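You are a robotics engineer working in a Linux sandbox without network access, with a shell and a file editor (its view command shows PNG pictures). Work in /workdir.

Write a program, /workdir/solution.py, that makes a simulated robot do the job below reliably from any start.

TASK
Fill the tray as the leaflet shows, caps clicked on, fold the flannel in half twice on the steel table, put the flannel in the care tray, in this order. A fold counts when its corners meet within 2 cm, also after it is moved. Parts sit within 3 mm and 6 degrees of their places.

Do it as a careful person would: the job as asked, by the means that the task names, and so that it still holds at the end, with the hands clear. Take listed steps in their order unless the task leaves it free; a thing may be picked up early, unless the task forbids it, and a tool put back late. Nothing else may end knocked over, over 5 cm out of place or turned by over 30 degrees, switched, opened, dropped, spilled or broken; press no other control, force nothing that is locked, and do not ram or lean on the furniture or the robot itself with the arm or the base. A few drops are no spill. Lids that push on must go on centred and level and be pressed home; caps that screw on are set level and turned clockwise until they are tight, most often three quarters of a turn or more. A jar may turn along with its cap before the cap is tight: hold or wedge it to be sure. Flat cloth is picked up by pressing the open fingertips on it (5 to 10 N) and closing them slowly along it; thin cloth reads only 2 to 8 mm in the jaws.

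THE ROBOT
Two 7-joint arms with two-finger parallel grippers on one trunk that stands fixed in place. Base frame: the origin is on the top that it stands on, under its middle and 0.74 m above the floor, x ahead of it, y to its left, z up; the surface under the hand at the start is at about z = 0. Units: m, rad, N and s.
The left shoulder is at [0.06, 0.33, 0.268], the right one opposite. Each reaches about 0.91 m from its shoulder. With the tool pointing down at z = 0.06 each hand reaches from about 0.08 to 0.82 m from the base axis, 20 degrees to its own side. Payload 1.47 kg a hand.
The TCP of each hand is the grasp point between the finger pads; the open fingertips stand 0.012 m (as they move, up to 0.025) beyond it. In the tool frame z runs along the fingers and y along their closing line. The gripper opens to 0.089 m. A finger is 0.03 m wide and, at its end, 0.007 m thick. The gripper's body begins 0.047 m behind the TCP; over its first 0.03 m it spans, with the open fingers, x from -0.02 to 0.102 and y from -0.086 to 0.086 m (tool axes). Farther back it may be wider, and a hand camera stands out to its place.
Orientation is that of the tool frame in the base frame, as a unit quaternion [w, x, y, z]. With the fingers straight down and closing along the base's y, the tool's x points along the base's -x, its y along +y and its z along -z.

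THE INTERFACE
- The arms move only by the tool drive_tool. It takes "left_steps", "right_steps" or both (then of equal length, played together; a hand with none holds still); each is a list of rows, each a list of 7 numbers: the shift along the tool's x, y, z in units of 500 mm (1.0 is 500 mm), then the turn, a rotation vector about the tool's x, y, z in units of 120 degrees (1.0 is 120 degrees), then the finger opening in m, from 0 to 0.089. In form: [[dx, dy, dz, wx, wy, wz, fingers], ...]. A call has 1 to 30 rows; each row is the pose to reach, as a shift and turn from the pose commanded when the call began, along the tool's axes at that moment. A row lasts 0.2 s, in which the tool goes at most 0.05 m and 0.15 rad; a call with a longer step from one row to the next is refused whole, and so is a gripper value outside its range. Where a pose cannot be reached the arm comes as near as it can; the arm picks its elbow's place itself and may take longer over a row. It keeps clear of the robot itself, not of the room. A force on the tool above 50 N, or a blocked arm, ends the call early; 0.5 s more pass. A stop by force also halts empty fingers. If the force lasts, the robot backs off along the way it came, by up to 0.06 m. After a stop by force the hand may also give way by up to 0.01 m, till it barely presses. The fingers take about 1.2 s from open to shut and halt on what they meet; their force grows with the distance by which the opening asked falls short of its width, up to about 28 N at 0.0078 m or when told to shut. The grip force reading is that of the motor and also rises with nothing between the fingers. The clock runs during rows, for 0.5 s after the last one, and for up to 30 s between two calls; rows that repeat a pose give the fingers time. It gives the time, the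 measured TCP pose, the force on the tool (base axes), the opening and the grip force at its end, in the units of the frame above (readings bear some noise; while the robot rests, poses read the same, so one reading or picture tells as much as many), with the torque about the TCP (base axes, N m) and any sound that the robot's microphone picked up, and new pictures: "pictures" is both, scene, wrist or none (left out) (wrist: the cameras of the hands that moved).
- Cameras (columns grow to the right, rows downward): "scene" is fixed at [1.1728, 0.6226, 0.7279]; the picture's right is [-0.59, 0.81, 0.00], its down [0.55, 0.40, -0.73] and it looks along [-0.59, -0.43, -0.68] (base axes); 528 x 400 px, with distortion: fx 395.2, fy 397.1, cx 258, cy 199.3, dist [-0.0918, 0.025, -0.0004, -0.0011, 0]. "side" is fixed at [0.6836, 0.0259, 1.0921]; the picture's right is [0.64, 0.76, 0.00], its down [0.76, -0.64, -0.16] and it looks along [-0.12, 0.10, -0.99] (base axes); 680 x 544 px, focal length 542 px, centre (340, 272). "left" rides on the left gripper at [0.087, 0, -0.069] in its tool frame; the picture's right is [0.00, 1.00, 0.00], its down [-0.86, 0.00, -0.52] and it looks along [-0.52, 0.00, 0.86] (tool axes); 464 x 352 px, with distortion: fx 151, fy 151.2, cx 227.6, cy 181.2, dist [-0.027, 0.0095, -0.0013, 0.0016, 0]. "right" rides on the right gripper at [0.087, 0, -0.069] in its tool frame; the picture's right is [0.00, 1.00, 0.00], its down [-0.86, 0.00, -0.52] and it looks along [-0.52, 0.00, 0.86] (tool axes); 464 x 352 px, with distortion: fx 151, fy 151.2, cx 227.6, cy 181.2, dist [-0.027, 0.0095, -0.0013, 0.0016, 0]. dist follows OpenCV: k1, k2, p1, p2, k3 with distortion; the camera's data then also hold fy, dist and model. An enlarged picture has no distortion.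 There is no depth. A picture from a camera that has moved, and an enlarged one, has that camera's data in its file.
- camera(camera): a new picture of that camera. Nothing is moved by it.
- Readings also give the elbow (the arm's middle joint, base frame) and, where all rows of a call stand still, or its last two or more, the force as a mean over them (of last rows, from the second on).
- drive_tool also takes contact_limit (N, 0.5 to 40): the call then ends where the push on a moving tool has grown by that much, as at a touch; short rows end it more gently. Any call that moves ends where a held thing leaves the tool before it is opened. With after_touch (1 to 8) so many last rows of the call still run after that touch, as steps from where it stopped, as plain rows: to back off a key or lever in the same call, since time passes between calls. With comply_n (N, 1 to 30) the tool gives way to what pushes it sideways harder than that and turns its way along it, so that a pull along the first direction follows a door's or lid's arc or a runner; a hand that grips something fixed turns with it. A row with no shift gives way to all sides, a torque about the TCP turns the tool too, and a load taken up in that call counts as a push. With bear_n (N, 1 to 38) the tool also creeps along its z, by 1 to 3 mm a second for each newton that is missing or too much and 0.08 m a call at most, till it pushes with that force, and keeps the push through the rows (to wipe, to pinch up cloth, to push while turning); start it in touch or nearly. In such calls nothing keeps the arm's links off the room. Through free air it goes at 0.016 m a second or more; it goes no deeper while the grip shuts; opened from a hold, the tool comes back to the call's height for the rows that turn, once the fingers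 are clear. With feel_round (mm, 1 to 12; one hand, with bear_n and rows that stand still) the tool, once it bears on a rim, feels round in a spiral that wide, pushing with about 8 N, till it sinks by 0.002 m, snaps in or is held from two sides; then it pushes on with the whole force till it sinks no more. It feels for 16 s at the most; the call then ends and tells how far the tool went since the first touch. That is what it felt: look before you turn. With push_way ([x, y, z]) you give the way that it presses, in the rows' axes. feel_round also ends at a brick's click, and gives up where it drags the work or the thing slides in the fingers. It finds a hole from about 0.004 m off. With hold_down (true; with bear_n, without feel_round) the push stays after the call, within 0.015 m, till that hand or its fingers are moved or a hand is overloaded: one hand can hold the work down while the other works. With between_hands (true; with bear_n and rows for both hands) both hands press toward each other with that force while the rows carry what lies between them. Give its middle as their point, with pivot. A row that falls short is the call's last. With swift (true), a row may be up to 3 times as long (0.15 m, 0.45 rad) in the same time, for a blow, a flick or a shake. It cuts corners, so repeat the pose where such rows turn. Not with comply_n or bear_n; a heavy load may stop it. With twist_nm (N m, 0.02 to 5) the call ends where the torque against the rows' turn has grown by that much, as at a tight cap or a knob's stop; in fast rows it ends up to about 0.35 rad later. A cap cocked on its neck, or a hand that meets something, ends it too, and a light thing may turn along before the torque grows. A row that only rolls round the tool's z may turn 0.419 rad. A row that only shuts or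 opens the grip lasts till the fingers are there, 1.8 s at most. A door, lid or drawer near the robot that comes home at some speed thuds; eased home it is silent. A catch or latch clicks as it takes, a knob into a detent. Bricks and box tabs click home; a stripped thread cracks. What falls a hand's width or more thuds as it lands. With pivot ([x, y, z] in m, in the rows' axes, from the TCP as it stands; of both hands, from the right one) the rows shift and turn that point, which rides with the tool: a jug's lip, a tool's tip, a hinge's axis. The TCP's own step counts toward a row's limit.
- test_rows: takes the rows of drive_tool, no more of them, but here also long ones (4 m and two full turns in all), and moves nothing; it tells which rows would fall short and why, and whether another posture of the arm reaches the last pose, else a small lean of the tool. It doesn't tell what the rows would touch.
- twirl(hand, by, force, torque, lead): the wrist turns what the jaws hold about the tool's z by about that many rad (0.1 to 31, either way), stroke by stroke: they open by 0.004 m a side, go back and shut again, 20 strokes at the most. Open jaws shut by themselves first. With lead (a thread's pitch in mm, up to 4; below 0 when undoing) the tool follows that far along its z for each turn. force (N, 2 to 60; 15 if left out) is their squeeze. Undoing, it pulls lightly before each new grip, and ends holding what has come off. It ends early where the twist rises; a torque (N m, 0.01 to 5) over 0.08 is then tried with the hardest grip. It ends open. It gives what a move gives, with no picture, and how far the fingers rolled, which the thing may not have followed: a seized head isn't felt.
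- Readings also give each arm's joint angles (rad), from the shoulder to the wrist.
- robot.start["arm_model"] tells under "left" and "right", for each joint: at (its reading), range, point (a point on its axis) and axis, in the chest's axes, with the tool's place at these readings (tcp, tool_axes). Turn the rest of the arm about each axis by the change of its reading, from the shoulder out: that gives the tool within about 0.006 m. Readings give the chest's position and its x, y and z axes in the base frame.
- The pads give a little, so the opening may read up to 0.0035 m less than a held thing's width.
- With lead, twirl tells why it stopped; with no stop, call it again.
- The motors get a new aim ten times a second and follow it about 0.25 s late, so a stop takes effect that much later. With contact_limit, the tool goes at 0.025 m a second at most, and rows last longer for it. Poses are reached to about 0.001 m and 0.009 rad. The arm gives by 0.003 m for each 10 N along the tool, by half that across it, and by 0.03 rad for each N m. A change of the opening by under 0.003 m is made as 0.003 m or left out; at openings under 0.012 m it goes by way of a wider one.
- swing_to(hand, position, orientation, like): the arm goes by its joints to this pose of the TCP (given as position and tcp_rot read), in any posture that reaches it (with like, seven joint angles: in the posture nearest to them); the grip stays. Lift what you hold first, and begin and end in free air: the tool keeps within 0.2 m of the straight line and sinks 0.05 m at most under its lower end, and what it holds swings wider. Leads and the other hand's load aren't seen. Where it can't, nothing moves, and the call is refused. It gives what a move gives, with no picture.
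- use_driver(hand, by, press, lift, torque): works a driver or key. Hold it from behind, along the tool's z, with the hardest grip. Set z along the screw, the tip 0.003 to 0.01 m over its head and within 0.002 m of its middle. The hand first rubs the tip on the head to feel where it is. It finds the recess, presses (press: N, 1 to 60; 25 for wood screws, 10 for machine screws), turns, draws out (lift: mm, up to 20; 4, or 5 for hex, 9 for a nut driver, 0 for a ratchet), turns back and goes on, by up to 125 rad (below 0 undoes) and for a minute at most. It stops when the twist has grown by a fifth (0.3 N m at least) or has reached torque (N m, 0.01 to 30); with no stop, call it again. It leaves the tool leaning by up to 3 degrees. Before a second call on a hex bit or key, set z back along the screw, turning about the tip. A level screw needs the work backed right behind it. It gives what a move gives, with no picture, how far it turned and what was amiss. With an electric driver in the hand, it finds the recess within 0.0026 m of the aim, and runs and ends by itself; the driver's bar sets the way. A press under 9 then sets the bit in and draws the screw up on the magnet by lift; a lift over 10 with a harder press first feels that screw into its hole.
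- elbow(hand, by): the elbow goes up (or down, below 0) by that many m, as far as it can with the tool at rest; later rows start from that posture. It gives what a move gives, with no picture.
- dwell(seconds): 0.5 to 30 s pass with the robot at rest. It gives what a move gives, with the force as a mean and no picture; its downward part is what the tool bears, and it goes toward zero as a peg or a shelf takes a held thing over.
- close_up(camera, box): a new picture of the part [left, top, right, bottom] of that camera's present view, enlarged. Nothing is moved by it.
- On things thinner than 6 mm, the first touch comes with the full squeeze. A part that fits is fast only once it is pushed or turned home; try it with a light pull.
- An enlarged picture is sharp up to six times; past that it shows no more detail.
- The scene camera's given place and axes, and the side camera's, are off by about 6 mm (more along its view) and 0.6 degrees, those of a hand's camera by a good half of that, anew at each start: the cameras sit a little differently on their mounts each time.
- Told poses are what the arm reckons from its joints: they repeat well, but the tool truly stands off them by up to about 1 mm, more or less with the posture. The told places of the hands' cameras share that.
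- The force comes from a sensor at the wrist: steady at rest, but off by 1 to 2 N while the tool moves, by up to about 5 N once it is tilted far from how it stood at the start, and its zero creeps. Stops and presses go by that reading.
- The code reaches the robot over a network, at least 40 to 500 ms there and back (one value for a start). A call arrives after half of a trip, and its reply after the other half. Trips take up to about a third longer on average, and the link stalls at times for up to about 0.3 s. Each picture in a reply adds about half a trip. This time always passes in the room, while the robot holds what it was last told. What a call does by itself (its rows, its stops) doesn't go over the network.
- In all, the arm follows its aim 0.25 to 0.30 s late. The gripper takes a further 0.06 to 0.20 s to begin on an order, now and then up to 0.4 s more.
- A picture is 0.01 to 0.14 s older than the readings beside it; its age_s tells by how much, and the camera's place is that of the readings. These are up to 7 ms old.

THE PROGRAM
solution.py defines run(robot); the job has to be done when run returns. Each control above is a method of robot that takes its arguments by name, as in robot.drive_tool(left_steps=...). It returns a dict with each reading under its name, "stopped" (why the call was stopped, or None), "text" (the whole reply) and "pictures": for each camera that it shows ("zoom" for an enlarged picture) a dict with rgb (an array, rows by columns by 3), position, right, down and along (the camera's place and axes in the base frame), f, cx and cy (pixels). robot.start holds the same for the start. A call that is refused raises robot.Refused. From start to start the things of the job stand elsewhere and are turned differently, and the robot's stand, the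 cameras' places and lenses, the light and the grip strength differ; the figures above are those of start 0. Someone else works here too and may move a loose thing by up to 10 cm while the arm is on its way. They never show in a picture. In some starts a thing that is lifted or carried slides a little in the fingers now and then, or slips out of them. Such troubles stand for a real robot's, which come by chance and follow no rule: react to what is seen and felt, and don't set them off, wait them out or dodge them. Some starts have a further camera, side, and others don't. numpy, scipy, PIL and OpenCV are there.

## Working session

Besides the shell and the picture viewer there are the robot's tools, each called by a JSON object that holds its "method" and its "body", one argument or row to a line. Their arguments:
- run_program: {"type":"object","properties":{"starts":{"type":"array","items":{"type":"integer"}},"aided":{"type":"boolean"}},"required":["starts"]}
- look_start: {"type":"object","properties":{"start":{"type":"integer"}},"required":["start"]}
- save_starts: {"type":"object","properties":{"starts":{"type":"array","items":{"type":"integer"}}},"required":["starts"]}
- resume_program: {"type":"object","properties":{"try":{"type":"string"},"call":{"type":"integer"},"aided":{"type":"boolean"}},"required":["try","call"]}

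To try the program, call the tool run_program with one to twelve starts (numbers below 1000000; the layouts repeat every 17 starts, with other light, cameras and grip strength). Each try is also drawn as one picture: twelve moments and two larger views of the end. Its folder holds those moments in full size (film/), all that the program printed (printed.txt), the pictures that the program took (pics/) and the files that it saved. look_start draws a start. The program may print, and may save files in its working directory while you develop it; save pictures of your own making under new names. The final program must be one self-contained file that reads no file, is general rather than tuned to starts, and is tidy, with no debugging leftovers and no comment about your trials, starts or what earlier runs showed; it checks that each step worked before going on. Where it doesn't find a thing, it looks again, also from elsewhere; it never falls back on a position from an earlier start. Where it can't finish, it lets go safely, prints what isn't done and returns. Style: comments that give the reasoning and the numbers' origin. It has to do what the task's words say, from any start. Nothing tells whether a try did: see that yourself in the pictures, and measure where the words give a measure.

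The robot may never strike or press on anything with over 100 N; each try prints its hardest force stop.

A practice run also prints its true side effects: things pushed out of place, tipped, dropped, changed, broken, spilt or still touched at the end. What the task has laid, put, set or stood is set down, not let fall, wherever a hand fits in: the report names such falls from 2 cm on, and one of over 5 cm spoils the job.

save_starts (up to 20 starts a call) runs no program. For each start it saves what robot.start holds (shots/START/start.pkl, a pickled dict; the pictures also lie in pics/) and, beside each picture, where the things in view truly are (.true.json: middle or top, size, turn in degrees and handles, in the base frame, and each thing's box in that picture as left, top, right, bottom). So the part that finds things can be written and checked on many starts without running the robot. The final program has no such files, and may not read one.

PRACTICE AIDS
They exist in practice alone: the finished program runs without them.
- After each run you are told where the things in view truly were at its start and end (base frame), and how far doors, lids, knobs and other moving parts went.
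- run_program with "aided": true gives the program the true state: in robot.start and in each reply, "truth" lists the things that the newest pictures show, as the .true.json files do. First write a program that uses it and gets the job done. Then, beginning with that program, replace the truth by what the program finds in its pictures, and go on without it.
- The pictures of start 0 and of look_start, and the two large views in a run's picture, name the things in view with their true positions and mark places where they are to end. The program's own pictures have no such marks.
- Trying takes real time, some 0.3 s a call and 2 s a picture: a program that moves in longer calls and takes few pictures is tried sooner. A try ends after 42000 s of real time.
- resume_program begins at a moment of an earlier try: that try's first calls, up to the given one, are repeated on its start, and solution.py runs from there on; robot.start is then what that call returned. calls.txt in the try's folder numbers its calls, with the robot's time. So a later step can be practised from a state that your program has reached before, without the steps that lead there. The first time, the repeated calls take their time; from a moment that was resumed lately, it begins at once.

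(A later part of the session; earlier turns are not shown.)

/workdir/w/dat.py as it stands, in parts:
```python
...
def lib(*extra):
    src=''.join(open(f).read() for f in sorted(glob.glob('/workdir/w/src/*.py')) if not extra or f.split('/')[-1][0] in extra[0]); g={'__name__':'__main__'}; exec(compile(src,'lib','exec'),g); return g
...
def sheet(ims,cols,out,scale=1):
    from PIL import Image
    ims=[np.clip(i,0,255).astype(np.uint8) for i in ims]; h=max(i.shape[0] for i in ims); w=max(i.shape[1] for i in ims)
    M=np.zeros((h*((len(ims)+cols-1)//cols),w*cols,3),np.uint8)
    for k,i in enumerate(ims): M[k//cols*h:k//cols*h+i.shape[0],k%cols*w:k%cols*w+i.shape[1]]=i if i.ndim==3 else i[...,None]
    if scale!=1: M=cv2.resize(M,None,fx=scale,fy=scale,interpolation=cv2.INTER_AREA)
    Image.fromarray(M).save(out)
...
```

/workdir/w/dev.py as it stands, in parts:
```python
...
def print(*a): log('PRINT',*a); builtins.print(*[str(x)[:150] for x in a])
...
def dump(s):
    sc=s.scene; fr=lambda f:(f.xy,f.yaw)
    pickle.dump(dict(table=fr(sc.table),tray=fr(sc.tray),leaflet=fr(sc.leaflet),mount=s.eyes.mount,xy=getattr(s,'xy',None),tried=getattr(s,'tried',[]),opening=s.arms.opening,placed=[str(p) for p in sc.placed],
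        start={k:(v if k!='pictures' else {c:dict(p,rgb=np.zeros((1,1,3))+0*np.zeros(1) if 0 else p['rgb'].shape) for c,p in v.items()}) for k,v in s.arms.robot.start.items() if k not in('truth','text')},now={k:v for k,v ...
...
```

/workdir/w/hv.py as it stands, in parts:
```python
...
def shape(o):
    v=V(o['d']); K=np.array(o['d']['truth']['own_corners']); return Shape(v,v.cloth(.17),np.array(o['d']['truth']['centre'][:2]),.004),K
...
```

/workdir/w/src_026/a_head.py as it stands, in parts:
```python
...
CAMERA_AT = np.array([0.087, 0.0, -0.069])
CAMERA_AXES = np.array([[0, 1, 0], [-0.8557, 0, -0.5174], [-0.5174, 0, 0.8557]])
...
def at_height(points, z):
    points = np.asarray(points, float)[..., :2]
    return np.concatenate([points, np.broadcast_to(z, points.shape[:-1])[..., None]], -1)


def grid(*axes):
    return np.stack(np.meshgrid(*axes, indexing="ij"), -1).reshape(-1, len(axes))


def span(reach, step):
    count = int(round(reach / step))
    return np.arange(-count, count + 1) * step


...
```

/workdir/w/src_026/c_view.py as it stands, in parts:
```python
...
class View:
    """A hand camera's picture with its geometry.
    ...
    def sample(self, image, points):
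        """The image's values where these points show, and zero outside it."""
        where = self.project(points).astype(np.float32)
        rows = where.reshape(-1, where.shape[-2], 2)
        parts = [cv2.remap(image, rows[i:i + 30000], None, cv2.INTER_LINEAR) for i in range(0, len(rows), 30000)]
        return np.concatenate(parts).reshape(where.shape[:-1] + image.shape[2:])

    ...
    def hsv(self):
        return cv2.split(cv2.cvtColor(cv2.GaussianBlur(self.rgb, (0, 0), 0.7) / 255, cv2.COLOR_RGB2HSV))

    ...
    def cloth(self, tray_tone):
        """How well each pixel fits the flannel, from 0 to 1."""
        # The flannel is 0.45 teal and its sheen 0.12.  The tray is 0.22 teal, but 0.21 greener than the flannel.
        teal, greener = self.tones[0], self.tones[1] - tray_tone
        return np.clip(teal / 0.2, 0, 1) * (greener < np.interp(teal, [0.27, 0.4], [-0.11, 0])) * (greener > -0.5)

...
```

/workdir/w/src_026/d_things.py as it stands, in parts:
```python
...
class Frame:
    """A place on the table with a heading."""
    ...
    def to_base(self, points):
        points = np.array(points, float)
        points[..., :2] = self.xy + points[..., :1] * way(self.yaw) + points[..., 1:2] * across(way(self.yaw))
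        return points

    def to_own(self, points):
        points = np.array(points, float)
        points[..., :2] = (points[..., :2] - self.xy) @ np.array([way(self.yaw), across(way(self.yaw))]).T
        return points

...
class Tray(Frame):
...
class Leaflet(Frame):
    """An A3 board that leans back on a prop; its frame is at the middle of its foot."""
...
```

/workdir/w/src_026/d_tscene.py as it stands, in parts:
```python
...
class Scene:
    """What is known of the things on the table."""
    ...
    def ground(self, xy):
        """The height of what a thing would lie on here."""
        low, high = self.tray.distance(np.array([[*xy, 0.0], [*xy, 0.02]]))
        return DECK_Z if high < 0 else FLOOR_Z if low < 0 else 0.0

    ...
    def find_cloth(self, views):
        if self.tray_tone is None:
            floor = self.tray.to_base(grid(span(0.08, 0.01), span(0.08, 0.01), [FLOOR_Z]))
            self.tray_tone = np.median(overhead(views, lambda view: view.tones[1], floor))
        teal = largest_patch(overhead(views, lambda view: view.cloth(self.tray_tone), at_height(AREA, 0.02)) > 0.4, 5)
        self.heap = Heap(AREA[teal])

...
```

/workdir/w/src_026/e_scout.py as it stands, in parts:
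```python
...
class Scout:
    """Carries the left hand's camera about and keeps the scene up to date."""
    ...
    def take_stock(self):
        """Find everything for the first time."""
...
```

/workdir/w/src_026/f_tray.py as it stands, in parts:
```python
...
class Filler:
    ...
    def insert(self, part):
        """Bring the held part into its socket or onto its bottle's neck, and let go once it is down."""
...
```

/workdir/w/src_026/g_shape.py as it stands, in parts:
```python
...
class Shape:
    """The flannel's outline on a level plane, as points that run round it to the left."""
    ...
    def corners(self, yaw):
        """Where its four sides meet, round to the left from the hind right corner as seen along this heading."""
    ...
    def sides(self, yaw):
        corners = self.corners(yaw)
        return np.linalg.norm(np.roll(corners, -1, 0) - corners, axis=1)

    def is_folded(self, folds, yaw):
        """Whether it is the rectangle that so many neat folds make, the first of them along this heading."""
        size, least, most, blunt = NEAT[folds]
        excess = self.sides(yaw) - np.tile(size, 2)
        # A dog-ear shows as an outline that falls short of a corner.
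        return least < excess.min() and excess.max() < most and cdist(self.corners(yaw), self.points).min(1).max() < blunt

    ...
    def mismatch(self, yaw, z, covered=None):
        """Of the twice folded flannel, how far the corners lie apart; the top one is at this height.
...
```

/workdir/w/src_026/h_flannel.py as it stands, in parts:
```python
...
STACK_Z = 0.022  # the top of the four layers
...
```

View /tmp/a.png

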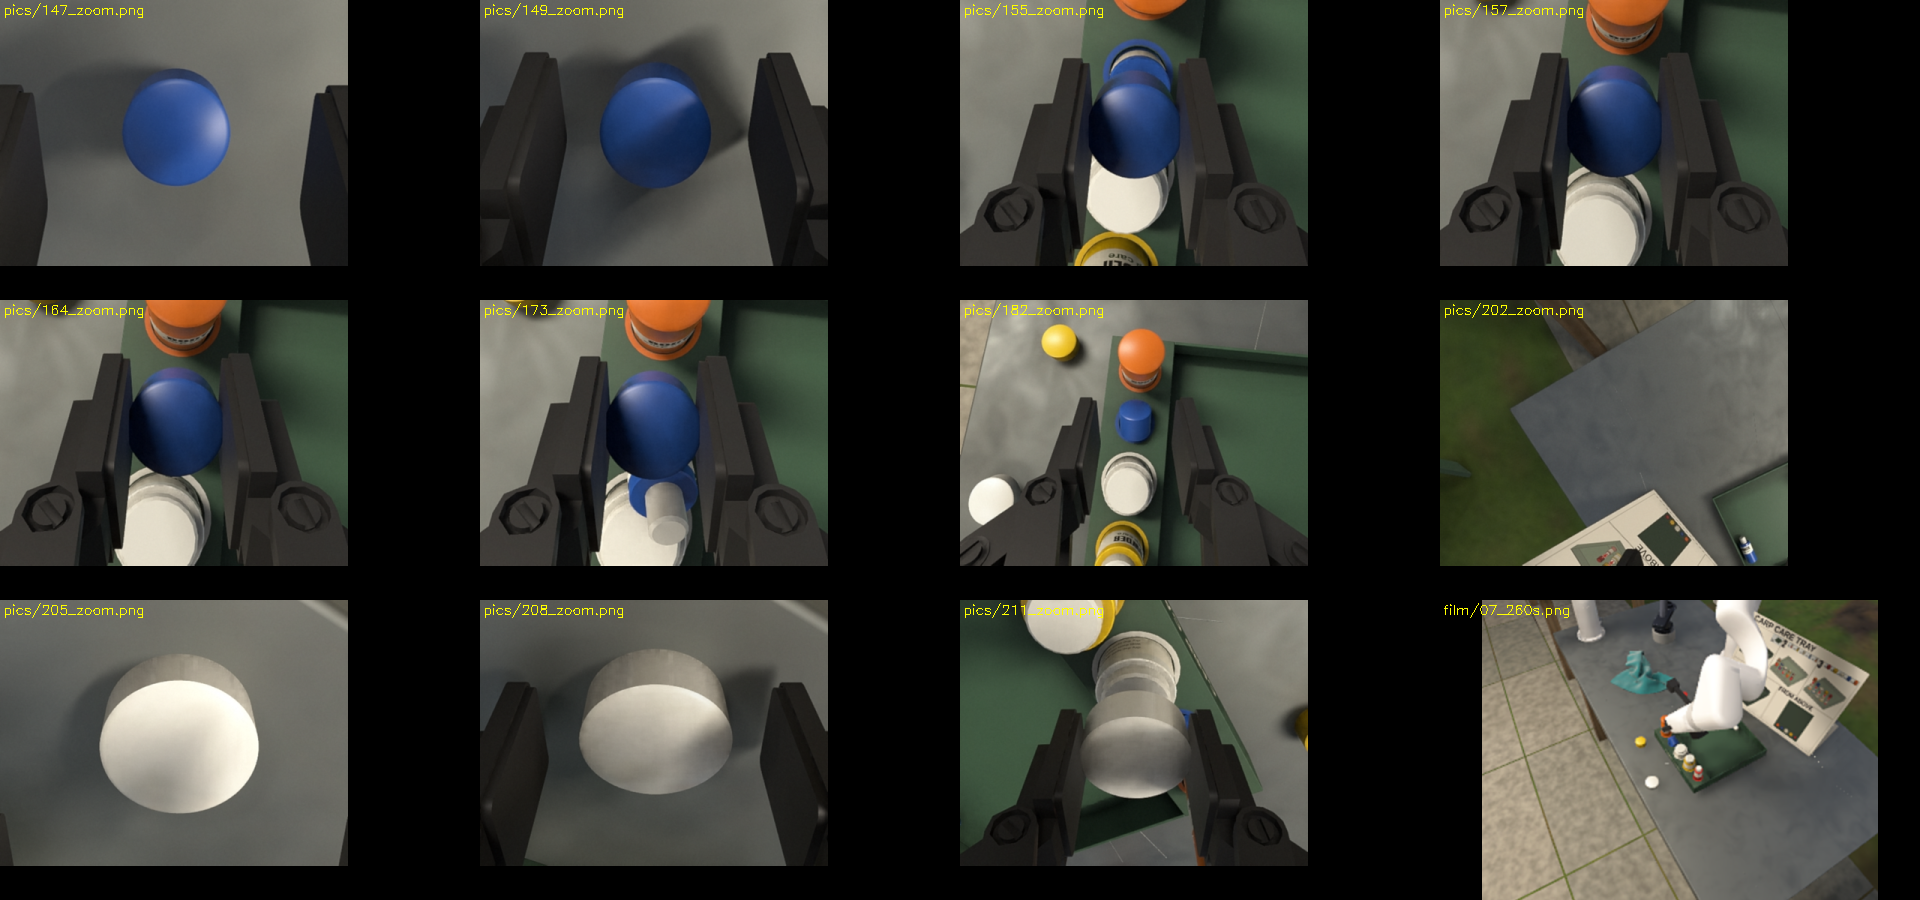

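```bash
cd /workdir/w; cat dat.py | head -10; cat > un.py <<'E'
"offline reading of an unaided try's pictures"
import sys,json,glob,re,cv2,numpy as np,pickle,os
sys.path.insert(0,'/workdir/w')
from dat import lib,sheet
G=lib(); globals().update({k:v for k,v in G.items() if not k.startswith('__')})
def load(d):
    P=[]
    for f in sorted(glob.glob(d+'/pics/*.json')):
        n,k=os.path.basename(f)[:-5].split('_')
        if int(n)==0 or k not in('left','zoom'): continue
        j=json.load(open(f)); j={a:(np.array(b) if isinstance(b,list) else b) for a,b in j.items()}; j['file']=f[:-5]+'.png'; j['n']=int(n); j['kind']=k; P.append(j)
    T=[float(l.split()[1]) for l in open(d+'/calls.txt') if l.split()[-1] in('camera','close_up')]; C=[int(l.split()[0]) for l in open(d+'/calls.txt') if l.split()[-1] in('camera','close_up')]
    for p,t,c in zip(P,T,C): p['t']=t; p['call']=c
    return P
def mk(p,mount,w=.089):
    axes=np.array([p['right'],p['down'],p['along']]).T@CAMERA_AXES
    return View(dict(p,rgb=cv2.imread(p['file'])[...,::-1].copy()),(p['position']-axes@CAMERA_AT,axes,w),mount)
class Stub:
    def __init__(s,P): s.P=list(P); s.mount=np.zeros(6)
    def nx(s,*a): return mk(s.P.pop(0),s.mount)
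    whole=enlarged=close=nx
    def travel(s,*a,**k): pass
def stock(d):
    P=load(d); f=d+'/stock.pkl'; sc=Scene()
    if not os.path.exists(f):
        e=Stub(P); so=Scout(None,e,sc,e); so.sort_out=lambda v:sc.find_cloth(v); so.take_stock()
        pickle.dump((e.mount,sc.table.xy,sc.table.yaw,sc.tray.xy,sc.tray.yaw,sc.tray_tone,sc.leaflet.xy,sc.leaflet.yaw),open(f,'wb'))
    m,a,b,c,e,t,l,ly=pickle.load(open(f,'rb')); sc.table=Frame(a,b); sc.tray=Tray(c,e); sc.tray_tone=t; sc.leaflet=Leaflet(l,ly)
    return P,m,sc
def aim(v):
    r=v.frame@np.r_[(v.size/2-v.centre)/v.focal,1]; return (v.eye-r*v.eye[2]/r[2])[:2]
mm=lambda x:np.round(np.array(x)*1e3).astype(int).tolist()
def top(v,sc,c,r=.22,px=.0016,z=.008):
    s=span(r,px); g=sc.table.to_base(at_height(grid(s,s).reshape(len(s),-1,2)+c,z)); im=v.sample(v.rgb,g); return np.ascontiguousarray(np.rot90(im))
def looks(d):
    P,m,sc=stock(d); out=[]
    for p in P:
        if p['kind']!='zoom' or p['t']<200: continue
        v=mk(p,m); z=v.tool[0][2]; pitch=np.degrees(np.arccos(-v.tool[1][2,2]))
        if abs(pitch-15)>1.5 or not(abs(z-.31)<.005 or abs(z-.22)<.005): continue
        two=abs(z-.22)<.005; xy=aim(v); cloth,light=v.cloth(sc.tray_tone),v.hsv[2]; ing=sc.ground(v.eye[:2])
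        if ing: cloth=cloth*(light>.42*np.average(light,weights=cloth+1e-9))
        try: sh=Shape(v,cloth,v.eye[:2],.014 if two else .006)
        except Trouble: continue
        out.append((p,v,sh,two,ing))
    return sc,out
if __name__=='__main__':
    d=glob.glob(f'/workdir/runs/{sys.argv[1]}_start{sys.argv[2]}')[0]; sc,L=looks(d); ims=[]; y=sc.table.yaw
    a,b=(int(x) for x in sys.argv[3:5]) if len(sys.argv)>3 else (0,99)
    for k,(p,v,sh,two,ing) in list(enumerate(L))[a:b]:
        f=[n for n in range(3) if sh.is_folded(n,y)]
        print(k,p['call'],round(p['t']),'tray' if ing else 'two' if two else '','area %.2f'%(sh.area/.09),'sides',mm(sh.sides(y)),'blunt',mm(cdist(sh.corners(y),sh.points).min(1)),'folded',f,'mis',two and not ing and mm(sh.mismatch(y,STACK_Z)))
        im=top(v,sc,sc.table.to_own(sh.middle),*((.12,.00087) if two else (.22,.0016))).astype(np.uint8); cv2.putText(im,f'{k} t{p["t"]:.0f}',(3,14),0,.5,(255,255,0),1); ims.append(im)
    sheet(ims,7,'/tmp/a.png')
E
python3 un.py 026 890
```

```text
import pickle,cv2,numpy as np,sys,glob
sys.path.insert(0,'/workdir/w')
def lib(*extra):
    src=''.join(open(f).read() for f in sorted(glob.glob('/workdir/w/src/*.py')) if not extra or f.split('/')[-1][0] in extra[0]); g={'__name__':'__main__'}; exec(compile(src,'lib','exec'),g); return g
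def load(s,run='010'):
    D=pickle.load(open(f'/workdir/runs/{run}_start{s}/data.pkl','rb'))
    for d in D: d['pic']['rgb']=cv2.imdecode(d['pic']['rgb'],1)
    return D
def mount(s,run='010'):
    l=[l for l in open(f'/workdir/runs/{run}_start{s}/log.txt') if l.startswith('mount')][0]; return np.array(l.split('[')[1].split(']')[0].split(),float)
0 216 361  area 0.37 sides [227, 210, 75, 278] blunt [7, 11, 15, 1] folded [] mis False
1 235 410  area 0.98 sides [296, 299, 299, 298] blunt [6, 3, 6, 5] folded [0] mis False
2 250 446  area 0.49 sides [293, 147, 305, 151] blunt [1, 1, 5, 6] folded [1] mis False
3 270 476 two area 0.26 sides [159, 148, 144, 159] blunt [15, 2, 2, 3] folded [2] mis 19
4 283 507  area 0.35 sides [162, 211, 141, 216] blunt [3, 5, 11, 0] folded [] mis False
5 302 558  area 0.45 sides [210, 152, 355, 194] blunt [1, 2, 19, 40] folded [] mis False
6 322 611  area 0.65 sides [250, 255, 305, 182] blunt [3, 2, 28, 17] folded [] mis False
7 341 665  area 0.63 sides [273, 256, 244, 188] blunt [4, 0, 24, 9] folded [] mis False
8 360 709  area 0.56 sides [199, 195, 310, 213] blunt [15, 16, 20, 16] folded [] mis False
9 380 754  area 0.49 sides [254, 201, 216, 182] blunt [9, 5, 23, 6] folded [] mis False
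10 399 800  area 0.68 sides [237, 201, 316, 259] blunt [16, 1, 13, 21] folded [] mis False
11 419 856  area 0.51 sides [241, 221, 221, 192] blunt [4, 6, 21, 5] folded [] mis False
12 439 905  area 0.61 sides [267, 216, 231, 233] blunt [1, 4, 6, 25] folded [] mis False
13 458 954  area 0.57 sides [227, 193, 278, 213] blunt [11, 11, 26, 24] folded [] mis False
14 478 1006  area 0.49 sides [239, 172, 218, 219] blunt [2, 3, 8, 25] folded [] mis False
15 498 1074  area 0.51 sides [247, 182, 234, 226] blunt [8, 9, 17, 20] folded [] mis False
16 518 1118  area 0.55 sides [267, 185, 231, 220] blunt [5, 10, 6, 22] folded [] mis False
17 537 1167  area 0.80 sides [294, 258, 298, 225] blunt [3, 3, 5, 5] folded [] mis False
18 556 1212  area 0.80 sides [259, 297, 225, 294] blunt [1, 6, 4, 1] folded [] mis False
19 576 1265  area 0.98 sides [294, 298, 302, 296] blunt [3, 4, 5, 2] folded [0] mis False
20 591 1301  area 0.49 sides [295, 150, 303, 148] blunt [1, 4, 7, 3] folded [1] mis False
21 604 1332  area 0.52 sides [176, 275, 192, 267] blunt [3, 13, 0, 30] folded [] mis False
22 623 1381  area 0.63 sides [296, 162, 247, 272] blunt [2, 1, 3, 3] folded [] mis False
23 644 1435  area 0.59 sides [257, 299, 153, 234] blunt [11, 14, 6, 8] folded [] mis False
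24 663 1487  area 0.87 sides [295, 249, 301, 277] blunt [4, 5, 4, 4] folded [] mis False
25 683 1539  area 0.58 sides [263, 149, 269, 252] blunt [2, 2, 19, 30] folded [] mis False
26 702 1582  area 0.63 sides [273, 221, 305, 170] blunt [13, 1, 21, 5] folded [] mis False
27 722 1632  area 0.44 sides [258, 238, 93, 232] blunt [7, 9, 5, 11] folded [] mis False
28 741 1679  area 0.58 sides [247, 193, 217, 259] blunt [5, 5, 17, 7] folded [] mis False
29 761 1732  area 0.80 sides [293, 251, 225, 315] blunt [19, 7, 18, 6] folded [] mis False/workdir/w/un.py:39: RuntimeWarning: invalid value encountered in arccos
  v=mk(p,m); z=v.tool[0][2]; pitch=np.degrees(np.arccos(-v.tool[1][2,2]))
```

View /tmp/a.png

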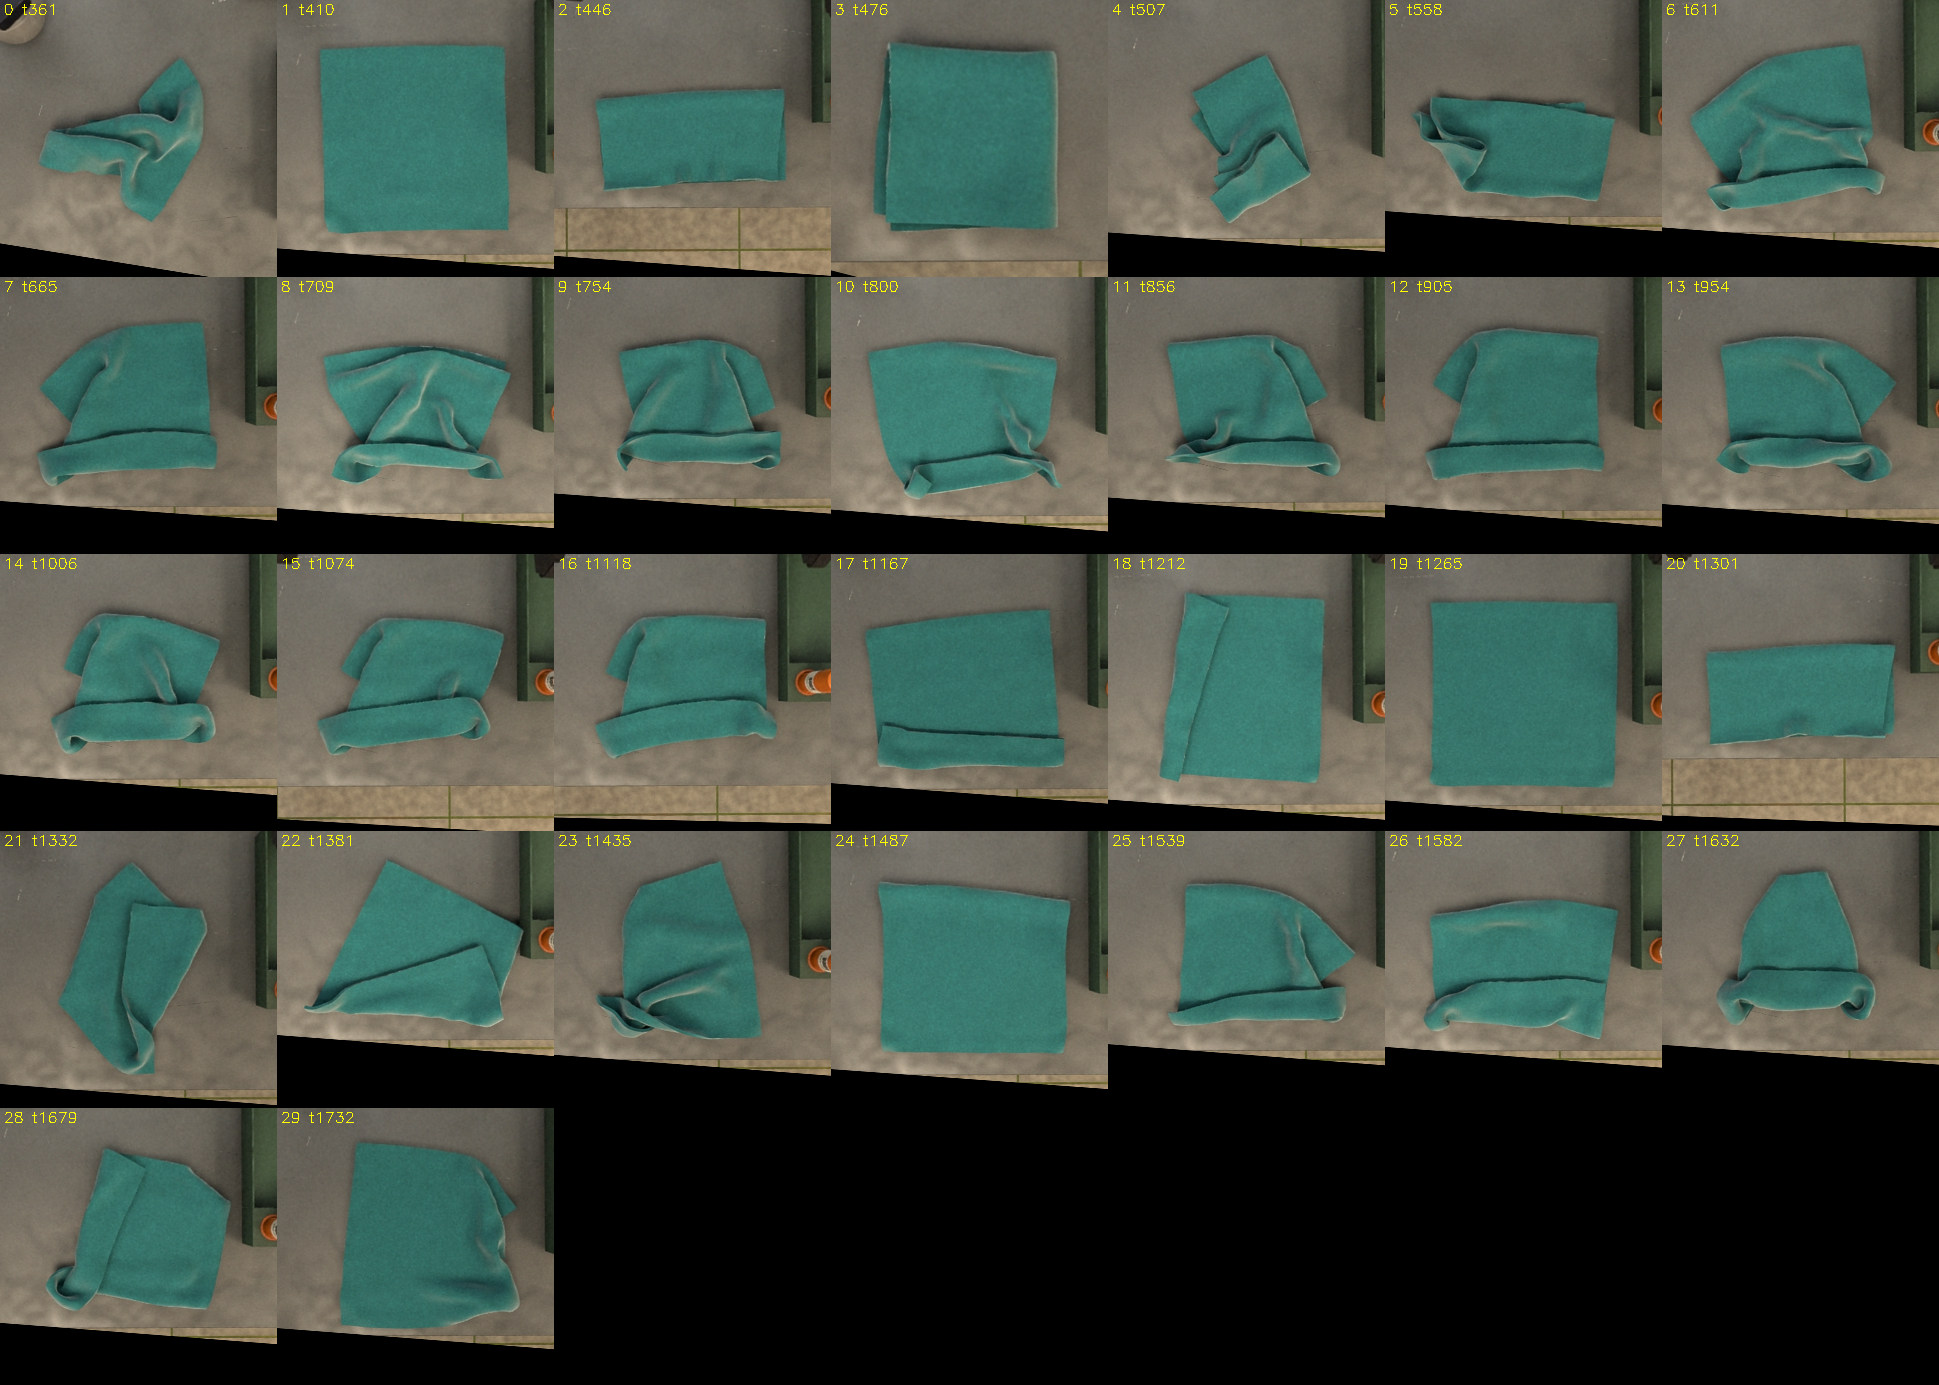

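```bash
cd /workdir/w; (python3 un.py 026 891 2>/dev/null > /tmp/o1.txt; cp /tmp/a.png /tmp/b.png); cat /tmp/o1.txt | cut -c1-110
```

```text
0 228 382  area 0.23 sides [140, 73, 269, 179] blunt [4, 2, 5, 28] folded [] mis False
1 248 434  area 0.90 sides [270, 310, 307, 256] blunt [19, 18, 11, 4] folded [] mis False
2 268 484  area 0.72 sides [222, 218, 303, 276] blunt [2, 1, 12, 14] folded [] mis False
3 288 535  area 0.45 sides [260, 262, 206, 112] blunt [10, 9, 27, 3] folded [] mis False
4 307 581  area 0.65 sides [276, 200, 300, 202] blunt [4, 5, 12, 12] folded [] mis False
5 327 632  area 0.48 sides [252, 236, 186, 162] blunt [13, 8, 10, 5] folded [] mis False
6 346 686  area 0.67 sides [281, 176, 277, 274] blunt [4, 9, 22, 3] folded [] mis False
7 368 739  area 0.57 sides [232, 175, 307, 203] blunt [4, 14, 11, 1] folded [] mis False
8 387 786  area 0.52 sides [284, 215, 195, 190] blunt [4, 22, 16, 5] folded [] mis False
9 406 835  area 0.64 sides [267, 191, 302, 217] blunt [4, 4, 9, 14] folded [] mis False
10 425 886  area 0.52 sides [228, 189, 309, 157] blunt [17, 15, 14, 15] folded [] mis False
11 444 935  area 0.47 sides [276, 243, 163, 177] blunt [3, 8, 35, 2] folded [] mis False
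12 463 991  area 0.64 sides [270, 196, 271, 243] blunt [4, 7, 25, 20] folded [] mis False
13 483 1042  area 0.62 sides [250, 195, 301, 216] blunt [3, 4, 26, 11] folded [] mis False
14 503 1092  area 0.65 sides [260, 257, 247, 213] blunt [2, 1, 15, 24] folded [] mis False
15 522 1137  area 0.59 sides [246, 203, 311, 179] blunt [5, 3, 9, 7] folded [] mis False
16 542 1188  area 0.52 sides [244, 159, 269, 218] blunt [2, 3, 29, 21] folded [] mis False
17 561 1235  area 0.52 sides [267, 211, 200, 202] blunt [1, 4, 16, 6] folded [] mis False
18 581 1286  area 0.40 sides [233, 121, 199, 220] blunt [1, 3, 14, 13] folded [] mis False
19 602 1336  area 0.46 sides [237, 289, 242, 96] blunt [14, 8, 2, 11] folded [] mis False
20 615 1368  area 0.44 sides [103, 256, 254, 219] blunt [6, 18, 21, 2] folded [] mis False
21 634 1417  area 0.35 sides [164, 269, 300, 58] blunt [1, 16, 33, 2] folded [] mis False
22 653 1465  area 0.89 sides [296, 289, 301, 253] blunt [2, 11, 4, 6] folded [] mis False
23 675 1523  area 0.98 sides [294, 297, 299, 297] blunt [4, 5, 5, 5] folded [0] mis False
24 690 1561  area 0.49 sides [292, 148, 303, 147] blunt [3, 4, 5, 5] folded [1] mis False
25 710 1589 two area 0.25 sides [145, 156, 151, 148] blunt [8, 3, 3, 7] folded [2] mis 16
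26 727 1630 tray area 0.26 sides [150, 158, 153, 150] blunt [7, 1, 4, 5] folded [2] mis False
```

View /tmp/b.png

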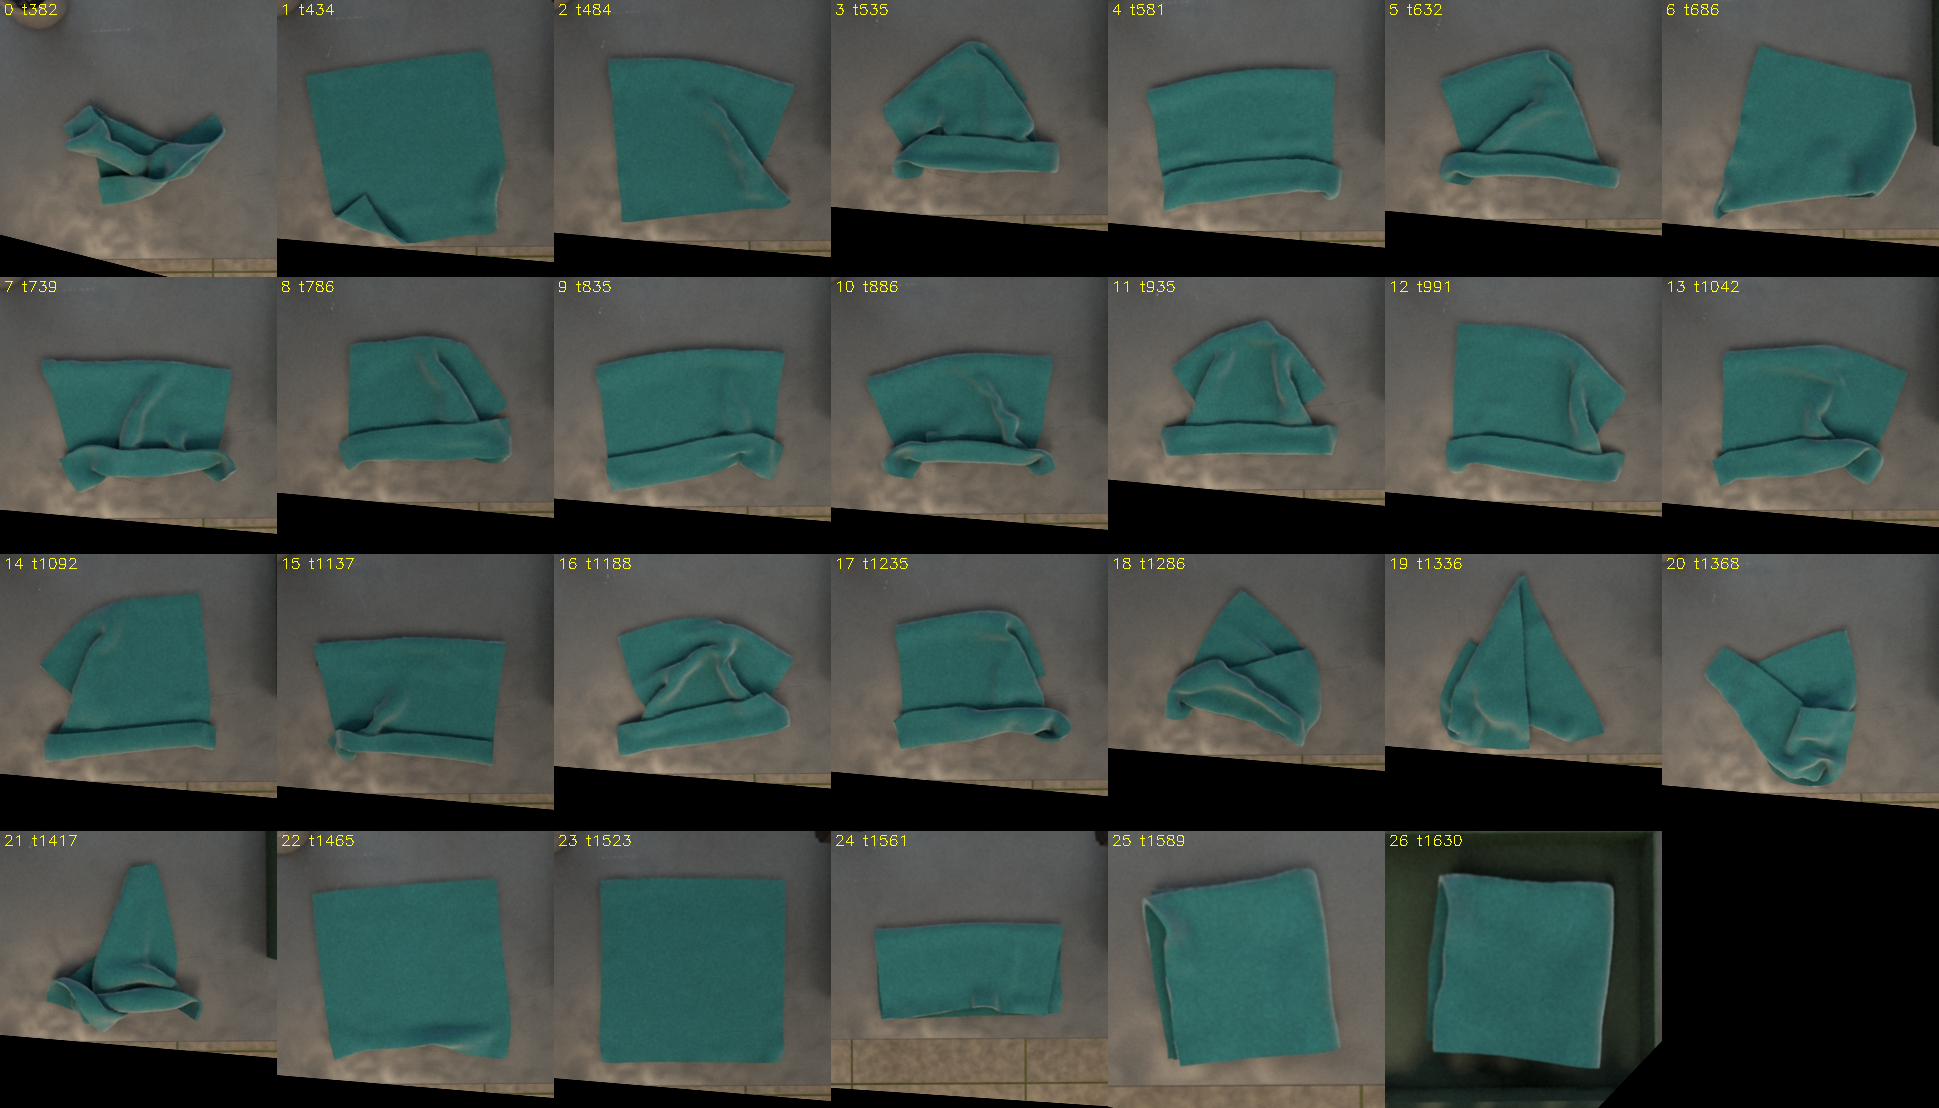

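```bash
cd /workdir/w; python3 un.py 026 892 2>/dev/null | cut -c1-110; cp /tmp/a.png /tmp/b.png;  python3 un.py 026 886 2>/dev/null | cut -c1-110; python3 - <<'E'
import cv2,numpy as np
a,b=cv2.imread('/tmp/b.png'),cv2.imread('/tmp/a.png'); w=max(a.shape[1],b.shape[1])
M=np.vstack([np.pad(i,((0,6),(0,w-i.shape[1]),(0,0))) for i in(a,b)]); cv2.imwrite('/tmp/a.png',cv2.resize(M,None,fx=.75,fy=.75,interpolation=cv2.INTER_AREA))
E
```

```text
0 329 690  area 0.23 sides [165, 66, 226, 163] blunt [2, 5, 0, 12] folded [] mis False
1 349 750  area 0.96 sides [287, 297, 299, 295] blunt [2, 3, 5, 5] folded [] mis False
2 364 792  area 0.49 sides [293, 147, 300, 147] blunt [2, 1, 4, 3] folded [1] mis False
3 384 830 two area 0.25 sides [149, 154, 146, 149] blunt [6, 4, 1, 2] folded [2] mis 13
4 397 862 two area 0.24 sides [144, 155, 148, 147] blunt [2, 4, 1, 4] folded [2] mis 12
5 410 899  area 0.34 sides [142, 163, 169, 287] blunt [25, 2, 3, 37] folded [] mis False
6 430 958  area 0.39 sides [251, 144, 318, 114] blunt [11, 14, 22, 20] folded [] mis False
7 432 961  area 0.40 sides [280, 127, 299, 125] blunt [1, 4, 24, 8] folded [] mis False
8 451 1018  area 0.52 sides [291, 151, 325, 163] blunt [1, 9, 23, 21] folded [] mis False
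9 470 1072  area 0.42 sides [359, 69, 263, 197] blunt [34, 7, 29, 22] folded [] mis False
10 489 1129  area 0.94 sides [298, 301, 298, 277] blunt [6, 8, 12, 28] folded [] mis False
11 508 1186  area 0.99 sides [297, 297, 301, 300] blunt [4, 5, 5, 6] folded [0] mis False
12 524 1231  area 0.50 sides [293, 153, 305, 148] blunt [4, 5, 5, 3] folded [1] mis False
13 544 1267 two area 0.25 sides [151, 154, 149, 153] blunt [11, 1, 4, 3] folded [2] mis 15
14 557 1307  area 0.50 sides [111, 295, 188, 323] blunt [1, 21, 37, 1] folded [] mis False
15 577 1365  area 0.91 sides [288, 268, 303, 297] blunt [9, 39, 3, 3] folded [] mis False
16 601 1428  area 0.64 sides [188, 226, 298, 256] blunt [3, 2, 16, 16] folded [] mis False
17 620 1477  area 0.51 sides [280, 242, 174, 179] blunt [3, 6, 17, 2] folded [] mis False
18 640 1533  area 0.47 sides [341, 99, 249, 214] blunt [18, 30, 2, 3] folded [] mis False
19 662 1592  area 0.68 sides [213, 277, 286, 227] blunt [6, 3, 47, 17] folded [] mis False
20 681 1644  area 0.93 sides [289, 287, 303, 282] blunt [1, 7, 31, 9] folded [] mis False
21 704 1710  area 0.49 sides [236, 177, 221, 214] blunt [4, 6, 4, 27] folded [] mis False
22 725 1769  area 0.95 sides [288, 290, 300, 292] blunt [1, 2, 5, 4] folded [0] mis False
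23 740 1811  area 0.49 sides [290, 147, 303, 148] blunt [1, 1, 6, 5] folded [1] mis False
24 760 1848 two area 0.25 sides [145, 155, 149, 154] blunt [5, 2, 5, 3] folded [2] mis 14
25 777 1894 tray area 0.26 sides [150, 161, 145, 160] blunt [6, 2, 7, 3] folded [2] mis False
0 409 968  area 0.37 sides [151, 132, 301, 213] blunt [2, 11, 6, 17] folded [] mis False
1 428 1020  area 0.98 sides [295, 298, 299, 297] blunt [6, 3, 6, 5] folded [0] mis False
2 445 1068  area 0.49 sides [292, 150, 306, 147] blunt [2, 2, 6, 6] folded [1] mis False
3 465 1106 two area 0.26 sides [151, 152, 148, 160] blunt [14, 1, 2, 4] folded [2] mis 15
4 478 1146  area 0.32 sides [79, 306, 137, 266] blunt [6, 35, 34, 14] folded [] mis False
5 497 1197  area 0.68 sides [301, 192, 291, 231] blunt [11, 1, 7, 7] folded [] mis False
6 499 1200  area 0.68 sides [300, 190, 291, 231] blunt [8, 1, 6, 8] folded [] mis False
7 519 1261  area 0.48 sides [227, 188, 219, 204] blunt [4, 11, 7, 14] folded [] mis False
8 538 1313  area 0.93 sides [258, 295, 314, 295] blunt [2, 14, 13, 2] folded [] mis False
9 557 1366  area 0.94 sides [267, 298, 311, 293] blunt [3, 23, 14, 3] folded [] mis False
10 579 1427  area 0.65 sides [252, 194, 307, 225] blunt [1, 8, 13, 5] folded [] mis False
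11 581 1430  area 0.65 sides [252, 194, 307, 225] blunt [1, 8, 14, 4] folded [] mis False
12 600 1488  area 0.49 sides [285, 276, 142, 179] blunt [2, 13, 11, 9] folded [] mis False
13 621 1548  area 0.74 sides [316, 181, 271, 297] blunt [12, 12, 3, 1] folded [] mis False
14 623 1550  area 0.74 sides [317, 183, 272, 297] blunt [14, 13, 6, 1] folded [] mis False
15 645 1617  area 0.66 sides [221, 244, 244, 273] blunt [2, 3, 6, 24] folded [] mis False
16 664 1676  area 0.91 sides [294, 297, 302, 260] blunt [0, 11, 6, 6] folded [] mis False
17 683 1733  area 0.98 sides [295, 295, 301, 297] blunt [6, 5, 5, 5] folded [0] mis False
18 698 1776  area 0.49 sides [292, 150, 305, 148] blunt [3, 6, 5, 4] folded [1] mis False
19 718 1813 two area 0.26 sides [152, 155, 151, 151] blunt [13, 2, 4, 4] folded [2] mis 14
20 735 1858 tray area 0.26 sides [158, 157, 148, 155] blunt [14, 2, 4, 4] folded [2] mis False
```

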